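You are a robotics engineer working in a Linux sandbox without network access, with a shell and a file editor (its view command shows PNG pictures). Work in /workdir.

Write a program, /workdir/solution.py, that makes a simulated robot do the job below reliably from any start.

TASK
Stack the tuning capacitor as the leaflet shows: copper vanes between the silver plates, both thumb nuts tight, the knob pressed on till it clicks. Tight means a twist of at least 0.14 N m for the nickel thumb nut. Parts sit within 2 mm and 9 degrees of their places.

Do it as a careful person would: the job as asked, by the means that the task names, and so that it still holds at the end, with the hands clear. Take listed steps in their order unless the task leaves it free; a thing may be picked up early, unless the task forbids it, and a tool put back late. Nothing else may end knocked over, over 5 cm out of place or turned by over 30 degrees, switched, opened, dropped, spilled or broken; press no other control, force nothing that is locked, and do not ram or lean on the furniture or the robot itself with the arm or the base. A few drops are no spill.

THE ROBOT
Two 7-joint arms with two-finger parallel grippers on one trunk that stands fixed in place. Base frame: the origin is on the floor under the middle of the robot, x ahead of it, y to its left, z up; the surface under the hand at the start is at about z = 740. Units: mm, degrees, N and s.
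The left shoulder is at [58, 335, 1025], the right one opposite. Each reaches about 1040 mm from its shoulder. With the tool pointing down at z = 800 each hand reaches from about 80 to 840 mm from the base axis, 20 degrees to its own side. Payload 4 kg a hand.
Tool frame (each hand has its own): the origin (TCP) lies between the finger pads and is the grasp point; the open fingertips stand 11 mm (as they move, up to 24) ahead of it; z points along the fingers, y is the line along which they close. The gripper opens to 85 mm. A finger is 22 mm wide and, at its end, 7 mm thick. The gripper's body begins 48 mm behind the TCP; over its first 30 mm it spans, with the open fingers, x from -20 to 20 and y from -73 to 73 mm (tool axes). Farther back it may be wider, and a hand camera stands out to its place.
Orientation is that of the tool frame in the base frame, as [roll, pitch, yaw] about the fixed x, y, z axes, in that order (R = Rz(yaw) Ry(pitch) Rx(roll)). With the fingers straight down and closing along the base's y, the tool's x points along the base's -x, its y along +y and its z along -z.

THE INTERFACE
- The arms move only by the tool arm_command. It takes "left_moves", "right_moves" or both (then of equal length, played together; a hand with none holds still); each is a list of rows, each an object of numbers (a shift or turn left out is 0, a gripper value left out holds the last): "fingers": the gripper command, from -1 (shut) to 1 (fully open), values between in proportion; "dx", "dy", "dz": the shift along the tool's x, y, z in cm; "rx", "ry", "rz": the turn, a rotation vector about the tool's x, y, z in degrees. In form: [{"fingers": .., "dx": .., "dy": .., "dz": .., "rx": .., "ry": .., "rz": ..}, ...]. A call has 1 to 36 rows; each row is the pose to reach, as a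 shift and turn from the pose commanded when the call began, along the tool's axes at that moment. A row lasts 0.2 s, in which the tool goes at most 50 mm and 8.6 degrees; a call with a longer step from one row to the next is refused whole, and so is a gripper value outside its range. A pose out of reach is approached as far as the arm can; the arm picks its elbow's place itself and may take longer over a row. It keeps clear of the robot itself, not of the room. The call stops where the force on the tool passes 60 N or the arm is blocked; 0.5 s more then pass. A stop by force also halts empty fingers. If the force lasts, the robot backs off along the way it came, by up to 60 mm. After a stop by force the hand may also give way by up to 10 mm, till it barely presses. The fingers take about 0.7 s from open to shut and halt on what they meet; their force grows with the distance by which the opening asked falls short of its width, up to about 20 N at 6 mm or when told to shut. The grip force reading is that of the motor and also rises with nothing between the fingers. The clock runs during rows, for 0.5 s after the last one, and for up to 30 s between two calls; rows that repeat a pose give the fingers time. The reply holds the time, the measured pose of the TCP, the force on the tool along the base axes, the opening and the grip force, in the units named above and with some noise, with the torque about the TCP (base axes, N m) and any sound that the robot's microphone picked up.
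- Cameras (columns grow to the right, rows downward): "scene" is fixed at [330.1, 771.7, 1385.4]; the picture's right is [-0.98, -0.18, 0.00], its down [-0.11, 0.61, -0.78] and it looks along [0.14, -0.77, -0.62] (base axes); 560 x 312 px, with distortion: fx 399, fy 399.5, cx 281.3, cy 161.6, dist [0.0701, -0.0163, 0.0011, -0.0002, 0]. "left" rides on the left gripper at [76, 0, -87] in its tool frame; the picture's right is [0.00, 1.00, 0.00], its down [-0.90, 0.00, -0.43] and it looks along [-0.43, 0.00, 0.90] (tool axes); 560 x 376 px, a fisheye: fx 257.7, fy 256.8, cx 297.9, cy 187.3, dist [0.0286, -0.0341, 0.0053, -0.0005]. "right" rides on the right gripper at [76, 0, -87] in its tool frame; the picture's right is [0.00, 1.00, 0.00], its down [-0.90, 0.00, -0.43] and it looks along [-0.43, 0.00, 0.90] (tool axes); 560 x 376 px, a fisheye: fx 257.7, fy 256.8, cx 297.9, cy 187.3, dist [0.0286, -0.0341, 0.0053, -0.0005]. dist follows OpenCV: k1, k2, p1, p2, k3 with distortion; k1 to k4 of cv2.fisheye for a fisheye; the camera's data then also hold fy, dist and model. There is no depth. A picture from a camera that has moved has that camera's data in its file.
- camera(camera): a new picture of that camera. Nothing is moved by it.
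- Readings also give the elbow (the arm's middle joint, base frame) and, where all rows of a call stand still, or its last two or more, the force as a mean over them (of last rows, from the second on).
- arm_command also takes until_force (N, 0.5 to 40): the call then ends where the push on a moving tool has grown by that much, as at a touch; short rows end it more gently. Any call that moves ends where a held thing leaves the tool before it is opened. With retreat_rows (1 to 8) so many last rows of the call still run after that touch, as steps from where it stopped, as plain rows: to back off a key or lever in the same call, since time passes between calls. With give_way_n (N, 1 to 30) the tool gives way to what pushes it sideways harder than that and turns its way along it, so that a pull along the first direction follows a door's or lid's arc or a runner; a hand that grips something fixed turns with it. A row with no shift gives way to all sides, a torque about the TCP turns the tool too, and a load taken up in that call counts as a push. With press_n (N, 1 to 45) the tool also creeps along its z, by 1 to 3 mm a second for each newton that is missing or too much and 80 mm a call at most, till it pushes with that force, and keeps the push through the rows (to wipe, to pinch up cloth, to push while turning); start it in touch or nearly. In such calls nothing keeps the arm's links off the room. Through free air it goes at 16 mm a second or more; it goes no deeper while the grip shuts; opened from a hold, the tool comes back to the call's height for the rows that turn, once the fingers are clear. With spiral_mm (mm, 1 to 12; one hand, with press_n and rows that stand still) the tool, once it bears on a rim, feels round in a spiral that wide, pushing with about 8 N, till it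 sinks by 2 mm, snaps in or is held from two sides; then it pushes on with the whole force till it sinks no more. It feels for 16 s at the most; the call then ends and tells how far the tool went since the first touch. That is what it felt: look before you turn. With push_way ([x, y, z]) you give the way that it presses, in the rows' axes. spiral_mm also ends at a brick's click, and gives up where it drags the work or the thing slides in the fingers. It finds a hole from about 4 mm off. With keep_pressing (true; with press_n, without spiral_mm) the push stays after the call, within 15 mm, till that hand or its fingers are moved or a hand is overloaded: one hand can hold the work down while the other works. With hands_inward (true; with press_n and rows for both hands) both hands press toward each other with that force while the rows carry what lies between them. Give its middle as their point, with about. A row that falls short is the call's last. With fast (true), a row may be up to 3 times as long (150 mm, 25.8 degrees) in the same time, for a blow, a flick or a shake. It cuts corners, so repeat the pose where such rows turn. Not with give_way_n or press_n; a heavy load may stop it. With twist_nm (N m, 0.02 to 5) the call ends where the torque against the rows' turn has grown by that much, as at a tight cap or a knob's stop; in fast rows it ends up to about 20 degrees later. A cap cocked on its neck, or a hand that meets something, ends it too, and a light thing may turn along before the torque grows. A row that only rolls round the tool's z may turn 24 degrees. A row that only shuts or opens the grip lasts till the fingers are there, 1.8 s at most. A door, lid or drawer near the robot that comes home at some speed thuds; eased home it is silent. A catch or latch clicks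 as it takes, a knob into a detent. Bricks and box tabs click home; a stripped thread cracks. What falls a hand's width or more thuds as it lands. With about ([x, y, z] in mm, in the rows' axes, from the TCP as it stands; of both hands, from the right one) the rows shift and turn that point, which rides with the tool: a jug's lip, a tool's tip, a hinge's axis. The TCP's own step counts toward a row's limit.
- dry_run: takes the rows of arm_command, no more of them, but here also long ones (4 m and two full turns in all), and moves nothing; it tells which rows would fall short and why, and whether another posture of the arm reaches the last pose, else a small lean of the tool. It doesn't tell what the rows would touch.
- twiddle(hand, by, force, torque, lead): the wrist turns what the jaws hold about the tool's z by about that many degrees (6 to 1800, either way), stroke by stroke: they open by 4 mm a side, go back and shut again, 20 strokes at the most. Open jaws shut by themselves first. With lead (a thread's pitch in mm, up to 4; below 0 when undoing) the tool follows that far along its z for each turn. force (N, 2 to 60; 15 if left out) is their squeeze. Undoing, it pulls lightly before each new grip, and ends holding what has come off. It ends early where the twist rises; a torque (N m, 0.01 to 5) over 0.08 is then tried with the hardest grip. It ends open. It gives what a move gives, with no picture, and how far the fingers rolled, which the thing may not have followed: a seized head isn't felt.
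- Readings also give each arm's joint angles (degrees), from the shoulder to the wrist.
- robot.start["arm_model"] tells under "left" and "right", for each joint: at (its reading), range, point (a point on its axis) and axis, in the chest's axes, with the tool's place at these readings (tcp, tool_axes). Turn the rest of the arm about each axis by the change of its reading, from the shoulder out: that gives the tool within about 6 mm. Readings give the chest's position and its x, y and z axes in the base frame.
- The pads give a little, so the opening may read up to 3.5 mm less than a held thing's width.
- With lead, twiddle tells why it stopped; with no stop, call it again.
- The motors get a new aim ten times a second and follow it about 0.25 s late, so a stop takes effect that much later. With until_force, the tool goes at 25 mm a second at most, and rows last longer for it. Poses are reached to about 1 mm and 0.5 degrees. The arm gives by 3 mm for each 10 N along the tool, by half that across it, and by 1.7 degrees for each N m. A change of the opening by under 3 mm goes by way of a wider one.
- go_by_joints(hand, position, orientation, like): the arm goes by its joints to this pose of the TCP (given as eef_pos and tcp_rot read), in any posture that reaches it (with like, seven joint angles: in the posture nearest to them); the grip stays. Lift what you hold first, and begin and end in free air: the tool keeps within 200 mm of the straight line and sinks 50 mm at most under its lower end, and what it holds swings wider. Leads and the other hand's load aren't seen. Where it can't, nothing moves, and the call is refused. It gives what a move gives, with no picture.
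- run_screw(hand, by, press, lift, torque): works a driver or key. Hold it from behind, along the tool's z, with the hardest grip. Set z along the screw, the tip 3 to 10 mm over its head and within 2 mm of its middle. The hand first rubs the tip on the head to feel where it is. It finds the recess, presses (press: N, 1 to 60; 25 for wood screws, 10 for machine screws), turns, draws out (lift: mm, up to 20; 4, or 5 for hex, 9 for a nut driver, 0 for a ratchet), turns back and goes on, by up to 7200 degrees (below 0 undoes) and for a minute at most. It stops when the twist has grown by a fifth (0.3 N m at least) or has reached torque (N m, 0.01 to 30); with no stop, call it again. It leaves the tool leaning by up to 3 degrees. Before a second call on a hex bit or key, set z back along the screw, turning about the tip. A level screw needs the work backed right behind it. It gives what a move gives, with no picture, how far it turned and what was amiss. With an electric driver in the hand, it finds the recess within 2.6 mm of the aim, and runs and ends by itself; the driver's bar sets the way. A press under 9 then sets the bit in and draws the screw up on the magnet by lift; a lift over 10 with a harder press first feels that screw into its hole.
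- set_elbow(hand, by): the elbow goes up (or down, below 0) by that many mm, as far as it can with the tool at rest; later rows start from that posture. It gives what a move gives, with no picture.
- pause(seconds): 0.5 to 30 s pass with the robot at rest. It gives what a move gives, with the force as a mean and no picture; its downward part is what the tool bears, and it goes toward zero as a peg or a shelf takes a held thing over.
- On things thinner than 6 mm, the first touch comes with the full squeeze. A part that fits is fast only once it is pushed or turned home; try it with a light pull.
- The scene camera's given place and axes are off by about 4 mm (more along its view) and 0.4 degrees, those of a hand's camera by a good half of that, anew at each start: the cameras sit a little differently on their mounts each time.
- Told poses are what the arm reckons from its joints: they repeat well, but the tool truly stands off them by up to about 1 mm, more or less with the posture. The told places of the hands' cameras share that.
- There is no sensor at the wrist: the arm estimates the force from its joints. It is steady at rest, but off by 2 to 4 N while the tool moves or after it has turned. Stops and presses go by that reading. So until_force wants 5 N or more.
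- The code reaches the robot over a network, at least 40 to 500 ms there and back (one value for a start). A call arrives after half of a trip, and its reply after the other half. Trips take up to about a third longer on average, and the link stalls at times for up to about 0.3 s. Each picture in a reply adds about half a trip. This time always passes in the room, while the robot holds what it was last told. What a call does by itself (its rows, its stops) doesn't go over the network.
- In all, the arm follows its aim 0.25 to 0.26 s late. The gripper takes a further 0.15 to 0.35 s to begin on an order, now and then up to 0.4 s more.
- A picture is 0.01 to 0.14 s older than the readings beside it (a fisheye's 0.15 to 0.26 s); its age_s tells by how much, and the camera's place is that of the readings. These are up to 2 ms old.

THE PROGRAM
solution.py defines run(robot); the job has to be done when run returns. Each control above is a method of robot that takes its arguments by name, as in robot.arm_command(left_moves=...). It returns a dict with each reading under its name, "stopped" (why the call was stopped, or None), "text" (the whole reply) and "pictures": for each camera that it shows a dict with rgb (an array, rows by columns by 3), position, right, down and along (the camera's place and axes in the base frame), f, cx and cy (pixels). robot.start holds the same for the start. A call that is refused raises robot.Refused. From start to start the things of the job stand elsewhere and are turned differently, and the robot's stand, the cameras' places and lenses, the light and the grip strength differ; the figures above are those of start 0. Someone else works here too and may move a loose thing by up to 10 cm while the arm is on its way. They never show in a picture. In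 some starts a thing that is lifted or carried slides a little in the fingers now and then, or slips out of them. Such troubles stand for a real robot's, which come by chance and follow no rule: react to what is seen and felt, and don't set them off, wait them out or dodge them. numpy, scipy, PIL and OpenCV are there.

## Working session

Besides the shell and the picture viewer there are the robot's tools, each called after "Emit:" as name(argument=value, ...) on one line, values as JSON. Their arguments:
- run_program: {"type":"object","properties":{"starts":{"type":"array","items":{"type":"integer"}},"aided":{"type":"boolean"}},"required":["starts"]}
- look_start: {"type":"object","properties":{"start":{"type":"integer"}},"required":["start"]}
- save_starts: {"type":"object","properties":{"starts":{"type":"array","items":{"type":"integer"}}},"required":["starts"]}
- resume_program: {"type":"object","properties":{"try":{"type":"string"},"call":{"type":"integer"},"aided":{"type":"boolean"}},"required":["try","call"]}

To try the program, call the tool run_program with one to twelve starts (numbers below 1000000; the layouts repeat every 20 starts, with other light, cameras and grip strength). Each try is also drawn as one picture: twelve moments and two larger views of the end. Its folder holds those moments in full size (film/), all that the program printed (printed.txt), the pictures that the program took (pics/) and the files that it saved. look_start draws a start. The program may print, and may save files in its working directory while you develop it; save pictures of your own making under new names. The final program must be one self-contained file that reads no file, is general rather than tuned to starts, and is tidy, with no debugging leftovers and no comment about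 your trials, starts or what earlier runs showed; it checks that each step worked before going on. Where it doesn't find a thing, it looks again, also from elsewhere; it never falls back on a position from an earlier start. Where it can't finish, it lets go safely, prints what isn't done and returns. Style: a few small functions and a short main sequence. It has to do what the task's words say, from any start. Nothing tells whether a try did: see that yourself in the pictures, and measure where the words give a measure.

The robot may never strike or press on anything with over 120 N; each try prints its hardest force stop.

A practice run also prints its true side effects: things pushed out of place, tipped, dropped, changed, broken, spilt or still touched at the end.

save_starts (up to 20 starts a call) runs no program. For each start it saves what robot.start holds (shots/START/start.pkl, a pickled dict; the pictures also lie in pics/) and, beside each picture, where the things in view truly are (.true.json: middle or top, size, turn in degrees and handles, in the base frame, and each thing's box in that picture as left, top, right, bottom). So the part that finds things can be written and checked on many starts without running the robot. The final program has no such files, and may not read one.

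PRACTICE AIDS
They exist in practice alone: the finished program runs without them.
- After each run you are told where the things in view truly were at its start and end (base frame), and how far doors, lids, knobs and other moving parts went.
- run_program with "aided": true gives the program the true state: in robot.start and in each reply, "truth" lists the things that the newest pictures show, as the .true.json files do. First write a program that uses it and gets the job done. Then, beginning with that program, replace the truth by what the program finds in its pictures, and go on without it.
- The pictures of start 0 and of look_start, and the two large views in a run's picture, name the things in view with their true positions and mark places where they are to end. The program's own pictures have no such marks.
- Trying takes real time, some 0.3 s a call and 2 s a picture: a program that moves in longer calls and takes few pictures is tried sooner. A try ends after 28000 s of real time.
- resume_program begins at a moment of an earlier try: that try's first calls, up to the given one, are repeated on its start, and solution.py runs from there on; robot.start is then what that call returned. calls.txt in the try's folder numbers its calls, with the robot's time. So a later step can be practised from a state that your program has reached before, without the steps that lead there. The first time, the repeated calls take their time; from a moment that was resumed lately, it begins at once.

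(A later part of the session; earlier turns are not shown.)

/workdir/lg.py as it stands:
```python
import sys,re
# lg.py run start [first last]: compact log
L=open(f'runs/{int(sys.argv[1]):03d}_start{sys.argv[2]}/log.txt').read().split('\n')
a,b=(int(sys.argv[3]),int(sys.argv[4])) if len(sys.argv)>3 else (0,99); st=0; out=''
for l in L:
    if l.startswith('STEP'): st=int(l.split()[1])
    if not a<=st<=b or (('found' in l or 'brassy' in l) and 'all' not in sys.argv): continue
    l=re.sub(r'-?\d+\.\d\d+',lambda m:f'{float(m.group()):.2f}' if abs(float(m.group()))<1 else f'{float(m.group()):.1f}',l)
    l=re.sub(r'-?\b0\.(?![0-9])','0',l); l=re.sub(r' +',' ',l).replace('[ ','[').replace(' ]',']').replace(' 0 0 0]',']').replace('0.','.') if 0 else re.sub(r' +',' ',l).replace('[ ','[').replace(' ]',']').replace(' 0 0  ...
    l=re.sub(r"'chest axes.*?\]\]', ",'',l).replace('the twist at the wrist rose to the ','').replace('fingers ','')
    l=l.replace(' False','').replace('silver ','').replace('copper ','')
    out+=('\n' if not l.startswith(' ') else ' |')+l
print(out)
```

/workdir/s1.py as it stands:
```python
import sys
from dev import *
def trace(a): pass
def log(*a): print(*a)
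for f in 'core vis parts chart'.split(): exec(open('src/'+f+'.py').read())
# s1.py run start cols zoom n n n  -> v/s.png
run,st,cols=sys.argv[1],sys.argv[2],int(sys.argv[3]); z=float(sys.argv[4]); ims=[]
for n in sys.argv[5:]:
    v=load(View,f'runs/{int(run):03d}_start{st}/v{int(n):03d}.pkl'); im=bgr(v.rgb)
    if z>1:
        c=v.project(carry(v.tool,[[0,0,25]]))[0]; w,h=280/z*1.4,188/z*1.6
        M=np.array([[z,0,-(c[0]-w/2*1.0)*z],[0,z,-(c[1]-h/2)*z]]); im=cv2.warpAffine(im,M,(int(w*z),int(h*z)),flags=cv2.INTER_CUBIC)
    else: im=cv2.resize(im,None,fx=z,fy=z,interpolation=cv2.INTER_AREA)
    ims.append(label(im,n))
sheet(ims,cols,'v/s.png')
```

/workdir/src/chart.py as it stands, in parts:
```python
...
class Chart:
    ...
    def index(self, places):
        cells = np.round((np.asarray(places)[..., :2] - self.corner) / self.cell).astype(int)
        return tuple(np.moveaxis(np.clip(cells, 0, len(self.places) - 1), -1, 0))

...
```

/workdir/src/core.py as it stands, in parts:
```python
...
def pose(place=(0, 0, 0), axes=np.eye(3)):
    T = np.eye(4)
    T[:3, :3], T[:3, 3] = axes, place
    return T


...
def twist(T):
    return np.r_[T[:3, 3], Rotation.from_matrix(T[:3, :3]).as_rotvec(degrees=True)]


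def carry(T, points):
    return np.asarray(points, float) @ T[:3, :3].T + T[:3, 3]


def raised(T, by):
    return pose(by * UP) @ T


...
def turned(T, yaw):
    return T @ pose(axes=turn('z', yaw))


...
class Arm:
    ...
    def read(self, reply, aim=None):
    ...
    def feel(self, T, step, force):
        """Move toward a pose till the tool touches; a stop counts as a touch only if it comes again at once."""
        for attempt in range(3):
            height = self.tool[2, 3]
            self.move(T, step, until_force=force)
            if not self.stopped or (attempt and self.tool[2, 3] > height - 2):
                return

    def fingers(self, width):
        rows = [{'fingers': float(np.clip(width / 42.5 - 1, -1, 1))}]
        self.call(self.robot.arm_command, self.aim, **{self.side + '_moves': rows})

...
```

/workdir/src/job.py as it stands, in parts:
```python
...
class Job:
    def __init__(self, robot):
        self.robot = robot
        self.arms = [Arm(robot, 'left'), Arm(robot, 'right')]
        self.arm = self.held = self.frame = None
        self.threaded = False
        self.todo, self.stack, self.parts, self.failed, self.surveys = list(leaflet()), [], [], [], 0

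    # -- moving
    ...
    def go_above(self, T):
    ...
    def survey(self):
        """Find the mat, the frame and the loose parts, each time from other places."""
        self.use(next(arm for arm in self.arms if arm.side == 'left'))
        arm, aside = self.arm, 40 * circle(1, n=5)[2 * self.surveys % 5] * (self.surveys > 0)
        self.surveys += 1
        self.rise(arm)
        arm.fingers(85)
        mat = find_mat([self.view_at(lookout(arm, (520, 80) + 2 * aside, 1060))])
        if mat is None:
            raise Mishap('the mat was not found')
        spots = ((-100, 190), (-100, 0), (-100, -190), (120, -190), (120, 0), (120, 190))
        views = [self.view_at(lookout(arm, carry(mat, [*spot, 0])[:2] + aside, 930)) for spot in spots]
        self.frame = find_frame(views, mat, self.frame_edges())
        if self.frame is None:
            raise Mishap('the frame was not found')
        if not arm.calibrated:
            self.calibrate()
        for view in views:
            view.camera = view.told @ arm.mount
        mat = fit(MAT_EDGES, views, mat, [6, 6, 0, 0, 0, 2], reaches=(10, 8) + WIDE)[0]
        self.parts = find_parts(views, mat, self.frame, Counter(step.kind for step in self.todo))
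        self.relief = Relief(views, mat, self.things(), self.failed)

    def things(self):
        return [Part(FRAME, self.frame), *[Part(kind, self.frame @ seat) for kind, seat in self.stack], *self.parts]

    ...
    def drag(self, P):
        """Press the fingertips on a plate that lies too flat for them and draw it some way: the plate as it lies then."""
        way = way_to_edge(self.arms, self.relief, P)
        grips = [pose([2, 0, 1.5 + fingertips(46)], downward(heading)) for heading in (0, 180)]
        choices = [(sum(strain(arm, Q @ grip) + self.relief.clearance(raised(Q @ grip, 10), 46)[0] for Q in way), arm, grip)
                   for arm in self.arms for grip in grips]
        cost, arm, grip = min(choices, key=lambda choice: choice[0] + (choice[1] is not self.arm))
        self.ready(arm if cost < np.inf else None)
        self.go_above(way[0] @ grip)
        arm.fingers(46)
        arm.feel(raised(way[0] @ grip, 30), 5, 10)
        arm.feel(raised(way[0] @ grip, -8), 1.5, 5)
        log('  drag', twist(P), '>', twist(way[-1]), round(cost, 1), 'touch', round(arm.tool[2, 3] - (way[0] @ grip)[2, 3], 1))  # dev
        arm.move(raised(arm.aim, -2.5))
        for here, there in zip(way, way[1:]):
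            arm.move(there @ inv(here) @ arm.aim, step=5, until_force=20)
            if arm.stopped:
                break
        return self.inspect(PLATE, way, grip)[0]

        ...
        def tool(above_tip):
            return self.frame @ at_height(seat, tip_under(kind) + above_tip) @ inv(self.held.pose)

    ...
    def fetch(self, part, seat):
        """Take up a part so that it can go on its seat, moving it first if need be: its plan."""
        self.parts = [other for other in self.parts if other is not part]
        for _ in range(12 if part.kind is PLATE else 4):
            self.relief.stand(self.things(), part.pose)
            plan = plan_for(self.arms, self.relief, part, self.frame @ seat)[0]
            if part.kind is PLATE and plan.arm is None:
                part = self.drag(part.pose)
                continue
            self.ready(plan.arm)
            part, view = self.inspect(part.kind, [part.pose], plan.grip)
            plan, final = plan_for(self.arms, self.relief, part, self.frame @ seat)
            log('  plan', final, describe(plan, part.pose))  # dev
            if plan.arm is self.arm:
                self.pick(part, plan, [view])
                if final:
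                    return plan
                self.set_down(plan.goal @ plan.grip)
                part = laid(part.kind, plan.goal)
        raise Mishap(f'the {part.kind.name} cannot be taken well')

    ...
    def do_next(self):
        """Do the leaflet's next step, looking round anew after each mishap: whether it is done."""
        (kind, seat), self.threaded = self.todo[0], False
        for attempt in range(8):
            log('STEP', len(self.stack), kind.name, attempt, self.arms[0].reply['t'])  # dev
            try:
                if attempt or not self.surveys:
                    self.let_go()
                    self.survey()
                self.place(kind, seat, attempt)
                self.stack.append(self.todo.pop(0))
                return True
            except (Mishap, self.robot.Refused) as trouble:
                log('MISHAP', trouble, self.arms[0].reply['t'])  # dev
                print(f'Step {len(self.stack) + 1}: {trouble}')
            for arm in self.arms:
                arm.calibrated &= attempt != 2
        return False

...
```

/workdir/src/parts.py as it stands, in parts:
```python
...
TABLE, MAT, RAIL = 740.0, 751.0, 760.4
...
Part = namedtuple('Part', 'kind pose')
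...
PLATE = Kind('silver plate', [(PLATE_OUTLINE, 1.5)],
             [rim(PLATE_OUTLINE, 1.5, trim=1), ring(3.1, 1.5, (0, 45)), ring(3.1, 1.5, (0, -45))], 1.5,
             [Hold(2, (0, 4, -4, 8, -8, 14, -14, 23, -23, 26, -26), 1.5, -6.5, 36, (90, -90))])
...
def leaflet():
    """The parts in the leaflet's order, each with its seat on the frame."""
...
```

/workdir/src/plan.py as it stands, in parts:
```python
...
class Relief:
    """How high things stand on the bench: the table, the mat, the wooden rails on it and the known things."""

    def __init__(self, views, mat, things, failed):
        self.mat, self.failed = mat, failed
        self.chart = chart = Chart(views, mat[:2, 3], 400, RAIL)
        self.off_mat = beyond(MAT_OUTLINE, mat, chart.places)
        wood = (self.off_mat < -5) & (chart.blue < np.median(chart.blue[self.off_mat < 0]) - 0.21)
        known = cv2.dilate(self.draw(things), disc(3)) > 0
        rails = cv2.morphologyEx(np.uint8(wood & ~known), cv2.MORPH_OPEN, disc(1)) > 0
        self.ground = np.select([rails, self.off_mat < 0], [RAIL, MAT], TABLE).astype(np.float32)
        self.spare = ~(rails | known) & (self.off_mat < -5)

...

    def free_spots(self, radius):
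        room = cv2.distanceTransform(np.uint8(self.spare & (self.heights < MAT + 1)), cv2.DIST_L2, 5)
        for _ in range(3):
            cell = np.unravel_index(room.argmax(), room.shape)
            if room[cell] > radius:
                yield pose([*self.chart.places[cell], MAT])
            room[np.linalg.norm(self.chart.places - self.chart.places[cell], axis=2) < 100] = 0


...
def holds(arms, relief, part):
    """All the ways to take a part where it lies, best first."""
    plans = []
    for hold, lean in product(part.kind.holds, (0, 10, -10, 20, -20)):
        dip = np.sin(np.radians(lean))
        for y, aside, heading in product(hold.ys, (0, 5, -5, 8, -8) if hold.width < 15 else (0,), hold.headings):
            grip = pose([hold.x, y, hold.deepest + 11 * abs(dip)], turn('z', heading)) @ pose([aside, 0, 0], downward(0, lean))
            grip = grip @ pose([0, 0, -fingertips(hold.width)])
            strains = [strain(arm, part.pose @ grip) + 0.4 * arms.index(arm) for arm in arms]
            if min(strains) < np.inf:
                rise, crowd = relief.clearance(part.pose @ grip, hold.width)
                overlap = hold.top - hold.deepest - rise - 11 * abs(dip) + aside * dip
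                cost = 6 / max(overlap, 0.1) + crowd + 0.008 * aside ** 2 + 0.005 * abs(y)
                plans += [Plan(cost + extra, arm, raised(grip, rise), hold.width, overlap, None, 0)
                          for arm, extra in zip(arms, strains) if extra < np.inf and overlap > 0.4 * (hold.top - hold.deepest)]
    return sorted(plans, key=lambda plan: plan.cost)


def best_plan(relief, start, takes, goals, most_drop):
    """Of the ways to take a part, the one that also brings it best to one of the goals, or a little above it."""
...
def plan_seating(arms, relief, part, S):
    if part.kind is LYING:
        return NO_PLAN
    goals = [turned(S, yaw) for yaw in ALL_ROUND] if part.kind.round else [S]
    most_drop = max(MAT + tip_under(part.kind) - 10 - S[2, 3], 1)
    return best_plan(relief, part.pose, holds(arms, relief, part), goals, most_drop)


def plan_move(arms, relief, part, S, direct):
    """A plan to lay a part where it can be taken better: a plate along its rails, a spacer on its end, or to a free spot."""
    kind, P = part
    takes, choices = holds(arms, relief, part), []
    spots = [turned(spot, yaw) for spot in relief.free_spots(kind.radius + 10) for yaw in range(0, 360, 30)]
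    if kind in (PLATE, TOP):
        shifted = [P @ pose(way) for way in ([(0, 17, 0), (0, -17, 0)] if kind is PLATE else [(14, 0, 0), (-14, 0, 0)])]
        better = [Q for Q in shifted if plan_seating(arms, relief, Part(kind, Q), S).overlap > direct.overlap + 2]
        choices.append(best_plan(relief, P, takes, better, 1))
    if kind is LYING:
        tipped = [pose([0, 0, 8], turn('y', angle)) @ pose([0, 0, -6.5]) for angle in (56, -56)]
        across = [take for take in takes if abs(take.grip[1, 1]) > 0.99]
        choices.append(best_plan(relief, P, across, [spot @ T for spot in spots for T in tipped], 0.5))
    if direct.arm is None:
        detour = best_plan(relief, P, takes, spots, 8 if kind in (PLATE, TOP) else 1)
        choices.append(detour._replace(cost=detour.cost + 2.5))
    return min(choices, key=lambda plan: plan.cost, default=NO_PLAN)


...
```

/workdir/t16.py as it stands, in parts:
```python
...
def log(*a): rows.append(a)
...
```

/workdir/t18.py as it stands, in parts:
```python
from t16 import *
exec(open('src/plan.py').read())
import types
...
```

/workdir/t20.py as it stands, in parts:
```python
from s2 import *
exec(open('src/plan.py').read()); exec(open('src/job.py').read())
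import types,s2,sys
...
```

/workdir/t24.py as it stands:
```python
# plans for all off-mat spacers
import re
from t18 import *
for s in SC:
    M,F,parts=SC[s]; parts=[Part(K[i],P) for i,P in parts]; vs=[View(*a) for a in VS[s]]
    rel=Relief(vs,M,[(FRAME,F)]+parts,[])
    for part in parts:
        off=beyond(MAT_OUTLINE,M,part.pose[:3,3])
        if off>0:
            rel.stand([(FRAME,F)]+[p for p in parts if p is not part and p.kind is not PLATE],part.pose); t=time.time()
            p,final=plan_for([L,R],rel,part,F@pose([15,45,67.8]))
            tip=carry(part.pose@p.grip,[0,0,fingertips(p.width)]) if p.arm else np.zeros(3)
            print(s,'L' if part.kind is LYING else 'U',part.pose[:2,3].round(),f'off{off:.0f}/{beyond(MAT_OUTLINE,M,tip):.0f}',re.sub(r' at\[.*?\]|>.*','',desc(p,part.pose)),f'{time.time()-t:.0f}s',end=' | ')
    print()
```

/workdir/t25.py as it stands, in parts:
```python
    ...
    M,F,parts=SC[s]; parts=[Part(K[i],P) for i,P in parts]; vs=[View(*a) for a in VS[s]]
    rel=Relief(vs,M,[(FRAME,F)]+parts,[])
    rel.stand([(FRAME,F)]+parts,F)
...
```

Emit:
run_program(starts=[45,48,53,58])

```text
start 45: the program ran to its end; ended at 653 s after 377 calls; force stops 0; side effects: none; picture: runs/024_start45/film.png
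truly, at the start (base frame, mm): capacitor frame middle [456.0, 85.0, 802.0], turned -90.0 degrees; fixed plate middle [325.0, 280.0, 761.0], turned -90.0 degrees; brass spacer middle [330.0, 28.0, 756.0], turned 34.0 degrees; brass spacer middle [610.0, 166.0, 745.0], turned -71.0 degrees; copper moving vane middle [326.0, -120.0, 757.0], turned -90.0 degrees; fixed plate middle [395.0, 280.0, 761.0], turned -90.0 degrees; brass spacer middle [279.0, 91.0, 756.0], turned 87.0 degrees; brass spacer middle [385.0, 182.0, 756.0], turned -72.0 degrees; copper moving vane middle [414.0, -120.0, 757.0], turned -90.0 degrees; fixed plate middle [465.0, 280.0, 761.0], turned -90.0 degrees; brass spacer middle [275.0, 19.0, 756.0], turned 38.0 degrees; brass spacer middle [593.0, 2.0, 756.0], turned 33.0 degrees; copper moving vane middle [502.0, -120.0, 757.0], turned -90.0 degrees; fixed plate middle [535.0, 280.0, 761.0], turned -90.0 degrees; brass spacer middle [475.0, 178.0, 756.0], turned -156.0 degrees; brass spacer middle [242.0, 199.0, 745.0], turned 43.0 degrees
truly, at the end (base frame, mm): capacitor frame middle [456.0, 85.0, 802.0], turned -90.0 degrees; fixed plate middle [325.0, 280.0, 761.0], turned -90.0 degrees; brass spacer middle [330.0, 28.0, 756.0], turned 34.0 degrees; brass spacer middle [610.0, 166.0, 745.0], turned -71.0 degrees; copper moving vane middle [326.0, -120.0, 757.0], turned -90.0 degrees; fixed plate middle [395.0, 280.0, 761.0], turned -90.0 degrees; brass spacer middle [279.0, 91.0, 756.0], turned 87.0 degrees; brass spacer middle [385.0, 182.0, 756.0], turned -72.0 degrees; copper moving vane middle [414.0, -120.0, 757.0], turned -90.0 degrees; fixed plate middle [461.0, 250.0, 761.0], turned -114.0 degrees; brass spacer middle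 [275.0, 19.0, 756.0], turned 38.0 degrees; brass spacer middle [593.0, 2.0, 756.0], turned 33.0 degrees; copper moving vane middle [502.0, -120.0, 757.0], turned -90.0 degrees; fixed plate middle [535.0, 280.0, 761.0], turned -90.0 degrees; brass spacer middle [475.0, 178.0, 756.0], turned -156.0 degrees; brass spacer middle [242.0, 199.0, 745.0], turned 43.0 degrees
0 4 lies [468. 238. 759.] -29 tilt 7 MISHAP the fingers did not take the silver plate
0 4 lies [470. 237. 759.] -28 tilt 11 taken 5.9 in 218 s
1 4 lies [411. 200. 759.] -61 tilt 8 taken 8.0 in 92 s
2 4 lies [465. 229. 758.] -23 tilt 9 MISHAP the fingers did not take the silver plate
2 4 lies [452. 235. 759.] -24 tilt 7 taken 8.0 in 153 s

start 48: the program ran to its end; ended at 633 s after 334 calls; force stops 0; side effects: none; picture: runs/024_start48/film.png
truly, at the start (base frame, mm): capacitor frame middle [456.0, 85.0, 802.0], turned -90.0 degrees; fixed plate middle [325.0, 280.0, 761.0], turned -90.0 degrees; brass spacer middle [485.0, 355.0, 756.0], turned 88.0 degrees; brass spacer middle [612.0, 324.0, 745.0], turned 72.0 degrees; copper moving vane middle [326.0, -120.0, 757.0], turned -90.0 degrees; fixed plate middle [395.0, 280.0, 761.0], turned -90.0 degrees; brass spacer middle [252.0, 346.0, 745.0], turned 107.0 degrees; brass spacer middle [279.0, 183.0, 756.0], turned 104.0 degrees; copper moving vane middle [414.0, -120.0, 757.0], turned -90.0 degrees; fixed plate middle [465.0, 280.0, 761.0], turned -90.0 degrees; brass spacer middle [613.0, 225.0, 745.0], turned -23.0 degrees; brass spacer middle [580.0, 270.0, 756.0], turned -166.0 degrees; copper moving vane middle [502.0, -120.0, 757.0], turned -90.0 degrees; fixed plate middle [535.0, 280.0, 761.0], turned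 -90.0 degrees; brass spacer middle [553.0, -88.0, 756.0], turned -116.0 degrees; brass spacer middle [246.0, -130.0, 745.0], turned 103.0 degrees
truly, at the end (base frame, mm): capacitor frame middle [456.0, 85.0, 802.0], turned -90.0 degrees; fixed plate middle [325.0, 280.0, 761.0], turned -90.0 degrees; brass spacer middle [485.0, 355.0, 756.0], turned 88.0 degrees; copper moving vane middle [326.0, -120.0, 757.0], turned -90.0 degrees; fixed plate middle [395.0, 280.0, 761.0], turned -90.0 degrees; brass spacer middle [252.0, 346.0, 745.0], turned 107.0 degrees; brass spacer middle [279.0, 183.0, 756.0], turned 104.0 degrees; copper moving vane middle [414.0, -120.0, 757.0], turned -90.0 degrees; fixed plate middle [460.0, 179.0, 765.0], turned -128.0 degrees; brass spacer middle [580.0, 270.0, 756.0], turned -166.0 degrees; copper moving vane middle [502.0, -120.0, 757.0], turned -90.0 degrees; fixed plate middle [535.0, 280.0, 761.0], turned -90.0 degrees; brass spacer middle [246.0, -130.0, 745.0], turned 103.0 degrees; top plate middle [553.0, 85.0, 764.0], turned -90.0 degrees; nickel thumb nut middle [307.0, -27.0, 757.0], turned -90.0 degrees; nickel thumb nut middle [363.0, -9.0, 757.0], turned -67.0 degrees
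0 4 lies [462. 225. 757.] -17 tilt 7 MISHAP the silver plate slipped out of the fingers
0 4 lies [461. 226. 757.] -16 tilt 7 MISHAP the fingers did not take the silver plate
0 4 lies [460. 245. 760.] -24 tilt 8 MISHAP the silver plate slipped out of the fingers
0 4 lies [462. 244. 759.] -24 tilt 9 taken 3.5 in 296 s
1 4 lies [441. 233. 759.] -31 tilt 7 taken 4.0 in 70 s
2 4 lies [458. 180. 765.] -35 tilt 16 taken 5.0 in 69 s

start 53: the program ran to its end; ended at 387 s after 201 calls; force stops 0; side effects: none; picture: runs/024_start53/film.png
truly, at the start (base frame, mm): capacitor frame middle [381.0, 80.0, 802.0], turned 93.0 degrees; fixed plate middle [325.0, 280.0, 761.0], turned -90.0 degrees; brass spacer middle [483.0, 130.0, 756.0], turned 103.0 degrees; brass spacer middle [257.0, 169.0, 745.0], turned -118.0 degrees; copper moving vane middle [333.0, -118.0, 757.0], turned 60.0 degrees; fixed plate middle [395.0, 280.0, 761.0], turned -90.0 degrees; brass spacer middle [551.0, -4.0, 756.0], turned 6.0 degrees; brass spacer middle [274.0, 354.0, 756.0], turned 62.0 degrees; copper moving vane middle [414.0, -120.0, 757.0], turned -90.0 degrees; fixed plate middle [465.0, 280.0, 761.0], turned -90.0 degrees; brass spacer middle [259.0, -46.0, 745.0], turned -2.0 degrees; brass spacer middle [410.0, -31.0, 756.0], turned 106.0 degrees; copper moving vane middle [502.0, -120.0, 757.0], turned -90.0 degrees; fixed plate middle [535.0, 280.0, 761.0], turned -90.0 degrees; brass spacer middle [489.0, 198.0, 756.0], turned 5.0 degrees; brass spacer middle [236.0, -151.0, 745.0], turned -168.0 degrees
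truly, at the end (base frame, mm): capacitor frame middle [381.0, 80.0, 802.0], turned 93.0 degrees; fixed plate middle [325.0, 280.0, 761.0], turned -90.0 degrees; brass spacer middle [483.0, 130.0, 756.0], turned 103.0 degrees; brass spacer middle [257.0, 169.0, 745.0], turned -118.0 degrees; copper moving vane middle [333.0, -118.0, 757.0], turned 60.0 degrees; fixed plate middle [377.0, 192.0, 762.0], turned -86.0 degrees; copper moving vane middle [414.0, -120.0, 757.0], turned -90.0 degrees; fixed plate middle [465.0, 280.0, 761.0], turned -90.0 degrees; brass spacer middle [259.0, -46.0, 745.0], turned -2.0 degrees; copper moving vane middle [502.0, -120.0, 757.0], turned -90.0 degrees; fixed plate middle [535.0, 280.0, 761.0], turned -90.0 degrees; brass spacer middle [489.0, 198.0, 756.0], turned 5.0 degrees; brass spacer middle [236.0, -151.0, 745.0], turned -168.0 degrees; top plate middle [567.0, 98.0, 762.0], turned 49.0 degrees; nickel thumb nut middle [307.0, -27.0, 757.0], turned -90.0 degrees; nickel thumb nut middle [363.0, -27.0, 757.0], turned -90.0 degrees
0 4 lies [396. 238. 759.] -34 tilt 8 taken 3.3 in 66 s
1 4 lies [386. 231. 758.] -43 tilt 7 taken 3.8 in 63 s
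2 4 lies [375. 191. 763.] 4 tilt 12 taken 6.1 in 67 s

start 58: the program ran to its end; ended at 438 s after 199 calls; force stops 0; side effects: none; picture: runs/024_start58/film.png
truly, at the start (base frame, mm): capacitor frame middle [525.0, 91.0, 802.0], turned -163.0 degrees; fixed plate middle [525.0, 280.0, 761.0], turned -90.0 degrees; brass spacer middle [473.0, 230.0, 756.0], turned -1.0 degrees; brass spacer middle [782.0, 192.0, 756.0], turned 127.0 degrees; copper moving vane middle [526.0, -120.0, 757.0], turned -90.0 degrees; fixed plate middle [595.0, 280.0, 761.0], turned -90.0 degrees; brass spacer middle [462.0, 260.0, 746.0], turned -61.0 degrees; brass spacer middle [809.0, 149.0, 745.0], turned 6.0 degrees; copper moving vane middle [614.0, -120.0, 757.0], turned -90.0 degrees; fixed plate middle [665.0, 280.0, 761.0], turned -90.0 degrees; brass spacer middle [640.0, 176.0, 756.0], turned -86.0 degrees; brass spacer middle [743.0, -52.0, 756.0], turned 140.0 degrees; copper moving vane middle [702.0, -120.0, 757.0], turned -90.0 degrees; fixed plate middle [735.0, 280.0, 761.0], turned -90.0 degrees; brass spacer middle [441.0, -74.0, 745.0], turned 54.0 degrees; brass spacer middle [448.0, 327.0, 745.0], turned 16.0 degrees
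truly, at the end (base frame, mm): capacitor frame middle [525.0, 91.0, 802.0], turned -163.0 degrees; fixed plate middle [520.0, 207.0, 757.0], turned -103.0 degrees; brass spacer middle [473.0, 230.0, 756.0], turned -1.0 degrees; brass spacer middle [782.0, 192.0, 756.0], turned 127.0 degrees; copper moving vane middle [526.0, -120.0, 757.0], turned -90.0 degrees; fixed plate middle [595.0, 280.0, 761.0], turned -90.0 degrees; brass spacer middle [462.0, 261.0, 746.0], turned -61.0 degrees; brass spacer middle [809.0, 149.0, 745.0], turned 6.0 degrees; copper moving vane middle [614.0, -120.0, 757.0], turned -90.0 degrees; fixed plate middle [665.0, 280.0, 761.0], turned -90.0 degrees; brass spacer middle [640.0, 176.0, 756.0], turned -86.0 degrees; brass spacer middle [743.0, -52.0, 756.0], turned 140.0 degrees; copper moving vane middle [702.0, -120.0, 757.0], turned -90.0 degrees; fixed plate middle [735.0, 280.0, 761.0], turned -90.0 degrees; top plate middle [753.0, 85.0, 764.0], turned -90.0 degrees; nickel thumb nut middle [507.0, -27.0, 757.0], turned -90.0 degrees
0 4 lies [535. 236. 759.] -25 tilt 8 taken 3.8 in 72 s
1 4 lies [515. 232. 758.] -32 tilt 9 taken 4.2 in 82 s
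2 4 lies [519. 207. 756.] -12 tilt 6 taken 6.1 in 73 s
```

```bash
cd /workdir && python lg.py 24 45 | tr '|' '\n' | grep -v '^ *$' | cut -c1-130; python lg.py 24 48 | tr '|' '\n' | grep -v '^ *$' | cut -c1-130
```

```text
frame [456.8 84.0 753.5 0 0 -0.21] 0.83
calibrate left [455.1 84.9 751.] 0.79 [-1.6 -0.09 2.0 -0.13 0.17 -0.13] 
 inspect plate [-0.23 -0.3 0 0 0 0.48] 0.99 
 plan [462. 280. 760.] l c1.2 w36 ov8.0 at[2. 8.] h90/l0>h90/l0 drop0.0 v13 
 near [0.06 0.35 0.49 0 0 0.07] 0.95 
 held [-0.03 -0.02 -0.02 0 0 -0.04] 0.98 width 36.0 41.9 
 inspect plate [-0.41 -0.31 0 0 0 -0.04] 1.0 
 plan True [462. 262. 760.] l c1.4 w36 ov8.0 at[2. -26.] h-90/l0>h-90/l0 drop5.0 v16 
 near [-0.07 0.36 0.53 0 0 0.11] 0.97 
 held [-0.19 0.33 -0.02 0 0 -0.19] 0.97 width 36.0 42.1
frame [455.3 85.2 751.6 0 0 -0.02] 0.8 
 inspect plate [-0.13 0.22 0 0 0 -0.2] 1.0 
 plan True [468. 239. 760.] l c2.0 w36 ov3.7 at[2. -26.] h-120/l-7>h-90/l0 drop0.7 v26 
 near [0 -0.15 -0.14 0 0 0.05] 1.0
frame [455.7 85.1 751.5 0 0 0.12] 0.81 
 drag [470.4 237.1 759.1 8.7 6.1 -28.4] > [477.5 205.9 751. 0 0 -105.] 0.0 touch 8.9 
 inspect plate [-15.3 -17.2 6.7 -8.7 4.8 65.0] 0.72 
 drag [464.9 225.2 757.7 -1.4 9.5 -39.7] > [492.2 205.9 751. 0 0 -105.] 0.1 touch 8.7 
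 inspect plate [-8.0 -29.4 5.6 -10.8 5.1 61.5] 0.7 
 drag [465.8 221.3 756.6 -2.5 11.4 -43.2] > [502.0 201.0 751. 0 0 -120.] 0.1 touch 8.1 
 inspect plate [8.2 -33.3 8.0 -3. 8.2 67.8] 0.96 
 inspect plate [-1.1 0.08 0 0 0 -0.47] 0.98 
 plan True [468. 212. 759.] l c1.5 w36 ov5.9 at[2. 26.] h37/l2>h90/l0 drop2.9 v38 
 near [0.22 0.38 -0.55 0 0 -0.01] 0.87 
 held [-0.96 0.14 -0.02 0 0 -0.52] 0.58 width 36.0 42.0
frame [455.5 85.2 751.5 0 0 -0.12] 0.83 
 inspect plate [-0.11 -0.33 0 0 0 -0.05] 0.99 
 plan [411. 200. 759.] l c1.7 w36 ov4.4 at[2. 14.] h-151/l8>h-151/l8 drop0.0 v48 
 near [0.04 0.2 0.37 0 0 0.05] 0.99 
 held [-0.21 0.08 -0.01 0 0 -0.01] 0.93 width 36.0 41.2 
 inspect plate [-0.42 -0.3 0 0 0 -0.59] 0.99 
 plan True [395. 192. 761.] l c1.4 w36 ov8.0 at[2. -26.] h-151/l8>h-90/l0 drop5.0 v51 
 near [0.13 0.08 0.16 0 0 0.02] 0.96 
 held [-0.28 0.18 -0.02 0 0 -0.37] 0.89 width 36.0 41.7
frame [455.5 84.9 752.0 0 0 -0.06] 0.81 
 inspect plate [-0.58 -0.24 0 0 0 0.02] 1.0 
 plan [465. 229. 759.] l c2.3 w36 ov3.8 at[2. -4.] h-113/l-7>h-113/l-7 drop0.9 v61 
 near [0.18 0.29 0.39 0 0 0.04] 0.94
frame [455.4 85.1 751.1 0 0 0.1] 0.79 
 inspect plate [-0.02 -0.43 0 0 0 0.01] 0.99 
 plan [452. 235. 759.] l c1.5 w36 ov4.9 at[2. -26.] h66/l-3>h66/l-3 drop0.0 v70 
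 near [0.02 0.08 0.41 0 0 -0.02] 0.96 
 held [-0.11 0.19 0.01 0 0 -0.46] 0.97 width 36.0 41.8 
 inspect plate [0.08 -0.68 2.5 -8.2 -1.2 0.39] 0.97 
 plan True [459. 249. 763.] l c1.3 w36 ov8.0 at[2. -26.] h67/l-1>h90/l0 drop5.0 v73 
 near [-0.01 0.05 -0.65 0 0 0.05] 0.95 
 held [-0.41 -0.24 -0.01 0 0 -0.18] 0.88 width 36.0 40.5
frame [458.8 85.3 753.3 0 0 -0.16] 0.76
calibrate left [455.6 85.5 751. 0 0 0.17] 0.79 [0.01 0.33 1.6 -0.24 0.06 -0.34] 
 inspect plate [0 0.39 0 0 0 -0.08] 1.0 
 plan [463. 280. 760.] l c1.2 w36 ov8.0 at[2. 8.] h90/l0>h90/l0 drop0.0 v13 
 near [-0.23 0 0.32 0 0 -0.06] 0.95 
 held [0.5 0.22 -0.01 0 0 0.04] 0.98 width 36.1 21.3 
 inspect plate [0.28 -0.51 0 0 0 0.07] 1.0 
 plan True [463. 263. 760.] l c1.4 w36 ov8.0 at[2. 26.] h90/l0>h90/l0 drop5.0 v16 
 near [0.01 0.02 0.25 0 0 -0.1] 0.97 
 held [0.11 0.21 0 0 0 0.08] 0.9 width 36.1 20.4
frame [456.9 85.7 752.5 0 0 0.09] 0.74 
 inspect plate [-0.4 -0.27 0 0 0 -0.03] 1.0 
 plan [462. 225. 757.] l c1.6 w36 ov4.1 at[2. -14.] h-107/l4>h-107/l4 drop0.0 v26 
 near [0 0.28 0.24 0 0 0.05] 1.0 
 held [0.08 -0.17 0 0 0 0.13] 0.97 width 36.1 20.2
frame [456.3 85.3 751.4 0 0 0.18] 0.75 
 inspect plate [-0.21 -0.7 0 0 0 -0.15] 1.0 
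 plan [461. 226. 757.] l c2.1 w36 ov3.2 at[2. -14.] h-106/l4>h-106/l4 drop0.0 v36 
 near [-0.08 0.27 0.43 0 0 0.1] 0.98 
 held [-0.18 0.16 0 0 0 -0.04] 0.92 width 36.1 21.2 
 inspect plate [0.54 0.58 0 0 0 -0.48] 0.99 
 plan True [467. 242. 759.] l c2.2 w36 ov3.4 at[2. -26.] h-107/l-6>h-90/l0 drop0.4 v39 
 near [-0.07 -0.04 -0.11 0 0 0.06] 0.77
frame [456.6 85.3 752.0 0 0 -0.19] 0.77 
 inspect plate [-0.13 -0.24 0 0 0 0.01] 1.0 
 plan True [460. 245. 760.] l c2.2 w36 ov3.4 at[2. -26.] h66/l8>h90/l0 drop0.4 v48 
 near [-0.23 -0.03 0.53 0 0 -0.06] 0.99 
 held [-0.02 0.16 0 0 0 0.18] 0.98 width 36.1 20.7
frame [455.8 85.2 750.5 0 0 -0.07] 0.7 
 inspect plate [-0.22 -0.5 0 0 0 -0.29] 0.99 
 plan True [462. 244. 759.] l c3.2 w36 ov3.5 at[2. -23.] h66/l-2>h90/l-10 drop39.8 v58 
 near [-0.19 0.25 0.86 0 0 0.17] 0.99 
 held [-0.16 0.25 0.03 0 0 -0.22] 1.0 width 36.1 20.3
frame [456.2 85.7 750.9 0 0 0.22] 0.75 
 inspect plate [0.06 -0.56 0 0 0 -0.22] 1.0 
 plan True [440. 232. 759.] l c2.3 w36 ov4.0 at[2. 23.] h59/l-14>h90/l-20 drop6.1 v68 
 near [-0.09 0.12 0.26 0 0 0.02] 1.0 
 held [0.4 -0.53 -0.01 0 0 -1.3] 0.94 width 36.1 21.0
frame [457.2 85.9 752.2 0 0 -0.05] 0.62 
 inspect plate [0.03 -0.86 0 0 0 -0.2] 0.96 
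 plan True [457. 180. 765.] l c2.6 w36 ov5.0 at[2. 26.] h54/l-2>h90/l10 drop33.4 v78 
 near [-0.29 0.12 0.37 0 0 0.06] 0.94 
 held [0.45 0.28 0.03 0 0 -0.26] 0.83 width 36.1 21.2
```

```bash
cd /workdir && for a in "45 27" "45 62" "48 27" "48 40" "48 49"; do set -- $a; echo == $a; grep -A9 "view $2\$" runs/024_start$1/trace.txt | cut -c1-130; done; python s1.py 24 45 3 1 26 27 62 29 36 38
```

```text
== 45 27
      view 27
  near [ 0.   -0.15 -0.14  0.   -0.    0.05] 1.0
      . 212.2 l [456.4 212.4 790.6] w 44.0 F [ 0.8 -2.9 -0.8]  
      . 214.4 l [456.4 212.7 775.9] w 44.0 F [ 0.2  1.4 -0.5]  
      . 215.8 l [456.2 212.2 779.8] w 0.0 F [-3.1 -0.9 10.1]  
      . 217.5 l [456.4 212.2 780.3] w 10.0 F [-0.5  0.9  3.4]  
      . 218.7 l [456.3 212.2 786.5] w 10.0 F [-2.   1.3  1. ]  
      . 220.2 l [456.8 211.6 905.1] w 10.0 F [-1.5  0.4  1.1]  
      . 221.8 l [456.8 211.6 904.9] w 85.2 F [-2.  -0.5  0.5]  
      . 224.8 l [ 493.8    3.5 1059.6] w 85.2 F [-0.6  0.7 -3.4]  
== 45 62
      view 62
  near [ 0.18  0.29  0.39 -0.    0.    0.04] 0.94
      . 529.6 l [466.5 222.  792.5] w 44.4 F [-1.4 -0.5  0.5]  
      . 531.9 l [466.5 221.9 778.3] w 44.4 F [2.  3.5 0.1]  
      . 533.6 l [468. 221. 781.] w 0.0 F [ 1.6 -1.6  3.1]  
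      . 535.0 l [467.9 221.  781.2] w 10.0 F [ 1.4 -0.7 -1.9]  
      . 536.2 l [466.6 222.  788.9] w 10.0 F [ 0.5  1.4 -1.6]  
      . 537.8 l [466.6 222.4 904.8] w 10.0 F [ 0.1  0.8 -4. ]  
      . 539.6 l [466.6 222.4 904.6] w 85.2 F [ 0.4  0.9 -3.6]  
      . 543.2 l [ 549.2   80.  1060.1] w 85.2 F [-0.1  1.1 -0.1]  
== 48 27
      view 27
  near [0.   0.28 0.24 0.   0.   0.05] 1.0
      . 228.3 l [460.7 212.8 790.2] w 44.0 F [0.2 0.7 0.4]  
      . 230.5 l [460.5 213.1 776.3] w 44.0 F [-0.9  0.5 -0.4]  
      . 232.2 l [460.5 213.1 776.3] w 36.1 F [-0.9  0.3 -0.5]  
      view 28
  held [ 0.08 -0.17  0.    0.    0.    0.13] 0.97 width 36.1 20.2
      . 233.6 l [460.6 213.1 788.5] w 2.0 F [-1.1  0.2  0. ]  
      . 234.5 l [460.1 213.7 788.6] w 0.0 F [ 0.7  0.6 -0.2] stopped in row 2 (left hand): the held thing left the tool; the comma
      . 235.9 l [466.2 228.7 789.3] w 0.0 F [ 0.4 -1.5  0.9]  
== 48 40
      view 40
  near [-0.07 -0.04 -0.11  0.   -0.    0.06] 0.77
      . 323.0 l [461.2 214.6 790.7] w 44.5 F [-0.2 -0.7  0.7]  
      . 325.0 l [461.1 214.6 776.6] w 44.5 F [-0.5  0.1 -0.3]  
      . 326.8 l [462.7 213.3 779.6] w 0.0 F [ 0.9 -0.8  5.3]  
      . 328.5 l [463.  213.1 780. ] w 2.8 F [ 0.2 -0.2  0.9]  
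      . 329.5 l [461.4 214.7 786.8] w 10.1 F [-0.1  0.7 -0.8]  
      . 330.9 l [460.8 214.4 906. ] w 10.1 F [-0.3  0.1 -0.3]  
      . 332.8 l [460.9 214.4 905.6] w 85.1 F [-0.4  0.1 -0.1]  
      . 336.9 l [ 494.1  156.  1059.7] w 85.1 F [-0.3  0.3 -1.9]  
== 48 49
      view 49
  near [-0.23 -0.03  0.53  0.    0.   -0.06] 0.99
      . 388.5 l [450.6 217.4 791.2] w 44.5 F [-0.4  0.5 -0.2]  
      . 390.5 l [450.4 217.5 776.9] w 44.5 F [0.9 0.3 0.9]  
      . 392.3 l [450.3 217.5 776.9] w 36.1 F [1.1 0.2 0.8]  
      view 50
  held [-0.02  0.16 -0.    0.    0.    0.18] 0.98 width 36.1 20.7
      . 393.7 l [450.7 217.4 787.3] w 36.1 F [0.  0.3 0.5]  
      . 395.7 l [450.8 217.4 905.5] w 0.0 F [-0.2  0.5 -1.3] stopped in row 4 (left hand): the held thing left the tool; the comma
      . 397.5 l [450.8 217.4 905.4] w 85.1 F [ 0.   0.5 -1.3]  
```

View /workdir/v/s.png

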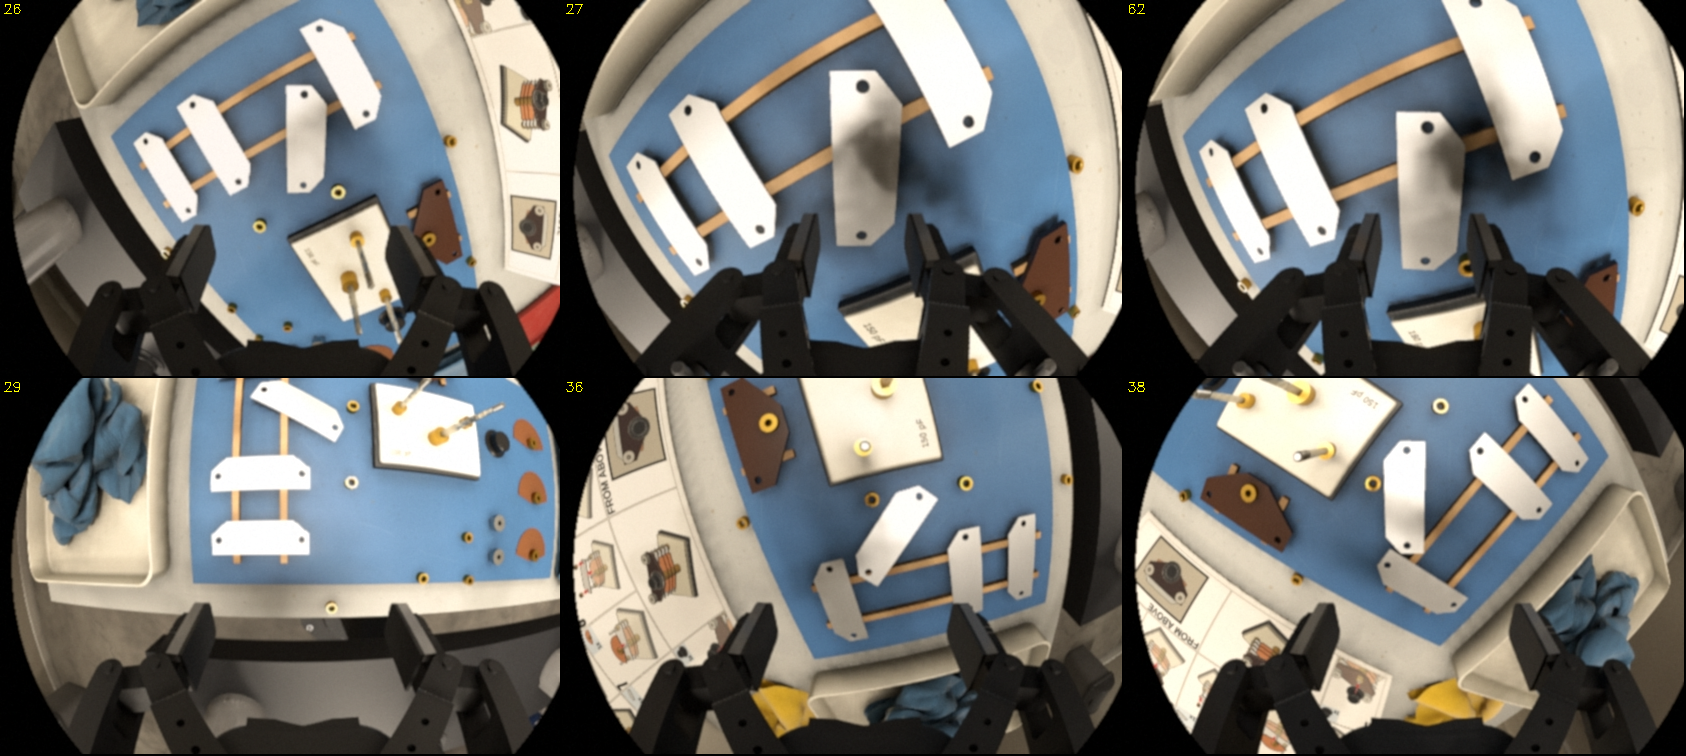

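```bash
cd /workdir && python - <<'EOF'
def sub(path, old, new):
    s=open(path).read(); assert s.count(old)==1,(path,old,s.count(old)); open(path,'w').write(s.replace(old,new))
J='src/job.py'; P='src/plan.py'
sub(P,'''    def __init__(self, views, mat, things, failed):
        self.mat, self.failed = mat, failed
''','''    def __init__(self, views, mat, things, rests, failed):
        self.mat, self.rests, self.failed = mat, rests, failed
''')
sub(P,'''cost = 6 / max(overlap, 0.1) + crowd''','''cost = 6 / max(overlap, 0.1) + max(4.5 - overlap, 0) + crowd''')
sub(P,'''    def free_spots(self, radius):''','''    def free_rest(self, P):
        """Of the places where plates lay on their rails, the nearest one that is free."""
        free = [R for R in self.rests if self.heights[self.chart.index(carry(R, PLATE.edges[:, :3]))].max() < RAIL + 1]
        return min(free, key=lambda R: np.linalg.norm((R - P)[:2, 3]), default=P)

    def free_spots(self, radius):''')
sub(P,'''        shifted = [P @ pose(way) for way in ([(0, 17, 0), (0, -17, 0)] if kind is PLATE else [(14, 0, 0), (-14, 0, 0)])]
        better = [Q for Q in shifted if plan_seating(arms, relief, Part(kind, Q), S).overlap > direct.overlap + 2]
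        choices.append(best_plan(relief, P, takes, better, 1))
''','''        shifted = ([turned(relief.free_rest(P) @ pose([0, y, 0]), yaw) for y in (17, -17) for yaw in (0, 180)] if kind is PLATE
                   else [P @ pose([x, 0, 0]) for x in (14, -14)])
        better = [Q for Q in shifted if plan_seating(arms, relief, Part(kind, Q), S).overlap > direct.overlap + 1.5]
        choices.append(best_plan(relief, P, takes, better, 4))
''')
sub(P,'''a plate along its rails, a spacer on its end''','''a plate off-centre on its rails, a spacer on its end''')
sub(J,'''        self.relief = Relief(views, mat, self.things(), self.failed)''','''        self.rests = self.rests or [P for kind, P in self.parts if kind is PLATE and abs(P[2, 3] - RAIL) < 0.1]
        self.relief = Relief(views, mat, self.things(), self.rests, self.failed)''')
sub(J,'''        self.todo, self.stack, self.parts, self.failed, self.surveys = list(leaflet()), [], [], [], 0
''','''        self.todo, self.stack, self.parts, self.rests, self.failed, self.surveys = list(leaflet()), [], [], [], [], 0
''')
sub(J,'''            if part.kind is PLATE and plan.arm is None:''','''            if part.kind is PLATE and plan.cost > 6:''')
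sub(J,'''        self.go_above(way[0] @ grip)
        arm.fingers(46)
        arm.feel(raised(way[0] @ grip, 30), 5, 10)
        arm.feel(raised(way[0] @ grip, -8), 1.5, 5)
        log('  drag', twist(P), '>', twist(way[-1]), round(cost, 1), 'touch', round(arm.tool[2, 3] - (way[0] @ grip)[2, 3], 1))  # dev
''','''        self.go_above(P @ grip)
        arm.fingers(46)
        arm.feel(raised(P @ grip, 12), 5, 10)
        arm.feel(raised(P @ grip, -8), 1.5, 5)
        log('  drag', twist(P), '>', twist(way[-1]), round(cost, 1), 'touch', round(arm.tool[2, 3] - (P @ grip)[2, 3], 1))  # dev
''')
sub(J,'for attempt in range(8):\n            log','for attempt in range(10):\n            log')
for f in ('t18.py','t24.py','t25.py'):
    s=open(f).read().replace('+parts,[])','+parts,[P for k,P in parts if k is PLATE],[])'); open(f,'w').write(s)
EOF
grep -h "  plan" runs/01[68]*/log.txt | grep " w36 " | grep -o " c[0-9.]* w36 ov[0-9.]*" | sort | uniq -c | sort -k2 | tail -12; time python t18.py all 2 13 18 | grep -E "silver|start|top"
```

```text
      3  c1.0 w36 ov8.0
     41  c1.1 w36 ov8.0
      1  c1.2 w36 ov7.3
     55  c1.2 w36 ov8.0
      1  c1.3 w36 ov7.3
     30  c1.3 w36 ov8.0
      2  c1.4 w36 ov6.1
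     19  c1.4 w36 ov8.0
      3  c1.5 w36 ov6.1
      3  c1.6 w36 ov6.1
      1  c1.7 w36 ov6.1
start 2
  silver [463. 280.] MOVE l c1.2 w36 ov8.0 at[ 2. -8.] h90/l0>h90/l0 drop0.0 |  l c1.4 w36 ov8.0 at[ 2. 26.] h90/l0>h90/l0 drop5.0
  silver [393. 280.] MOVE l c1.2 w36 ov8.0 at[2. 8.] h90/l0>h90/l0 drop0.0 |  l c1.3 w36 ov8.0 at[ 2. 26.] h90/l0>h90/l0 drop3.4
  silver [533. 279.] MOVE l c1.1 w36 ov8.0 at[2. 8.] h90/l0>h90/l0 drop0.0 |  l c1.1 w36 ov8.0 at[ 2. 23.] h90/l0>h90/l0 drop3.4
  silver [323. 280.] MOVE l c1.4 w36 ov8.0 at[2. 8.] h90/l0>h90/l0 drop0.0 |  l c1.3 w36 ov8.0 at[ 2. 23.] h90/l0>h90/l0 drop3.4
  top pl [586. 100. 760.] l c1.0 w16.2 ov6.2 at[-28.   0.] h156/l0>h165/l0 drop0.0
start 13
  silver [394. 281.] MOVE l c1.2 w36 ov8.0 at[2. 8.] h90/l0>h90/l0 drop0.0 |  l c1.6 w36 ov8.0 at[  2. -26.] h-90/l0>h92/l0 drop5.0
  silver [324. 281.] MOVE l c1.3 w36 ov8.0 at[2. 8.] h90/l0>h90/l0 drop0.0 |  l c1.6 w36 ov8.0 at[  2. -26.] h-90/l0>h92/l0 drop3.4
  silver [463. 281.] MOVE l c1.2 w36 ov8.0 at[2. 8.] h90/l0>h90/l0 drop0.0 |  l c1.4 w36 ov8.0 at[ 2. 23.] h-90/l0>h92/l0 drop3.4
  silver [534. 280.] MOVE l c1.1 w36 ov8.0 at[ 2. -8.] h90/l0>h90/l0 drop0.0 |  l c1.3 w36 ov8.0 at[  2. -23.] h-90/l0>h92/l0 drop3.4
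  top pl [555. 109.] MOVE l c1.1 w16.2 ov6.2 at[-28.   0.] h154/l4>h154/l4 drop0.0 |  l c0.8 w51 ov10.1 at[-15. -12.] h49/l6>h92/l0 drop0.0
start 18
  silver [523. 280.] MOVE l c1.1 w36 ov8.0 at[ 2. -8.] h90/l0>h90/l0 drop0.0 |  l c1.5 w36 ov8.0 at[  2. -26.] h-90/l0>h-163/l0 drop5.0
  silver [593. 280.] MOVE l c1.2 w36 ov8.0 at[ 2. -8.] h90/l0>h90/l0 drop0.0 |  l c1.4 w36 ov8.0 at[  2. -26.] h-90/l0>h-163/l0 drop3.4
  silver [663. 280.] MOVE l c1.2 w36 ov8.0 at[2. 8.] h90/l0>h90/l0 drop0.0 |  l c1.3 w36 ov8.0 at[ 2. 23.] h-90/l0>h-163/l0 drop3.4
  silver [733. 280.] MOVE l c1.1 w36 ov8.0 at[ 2. -8.] h90/l0>h90/l0 drop0.0 |  l c1.2 w36 ov8.0 at[  2. -23.] h-90/l0>h-163/l0 drop3.4
  top pl [769.  85. 760.] l c1.4 w51 ov8.7 at[-15.   0.] h-90/l20>h-163/l20 drop0.0
real	0m21.572s
user	0m21.387s
sys	0m0.380s
```

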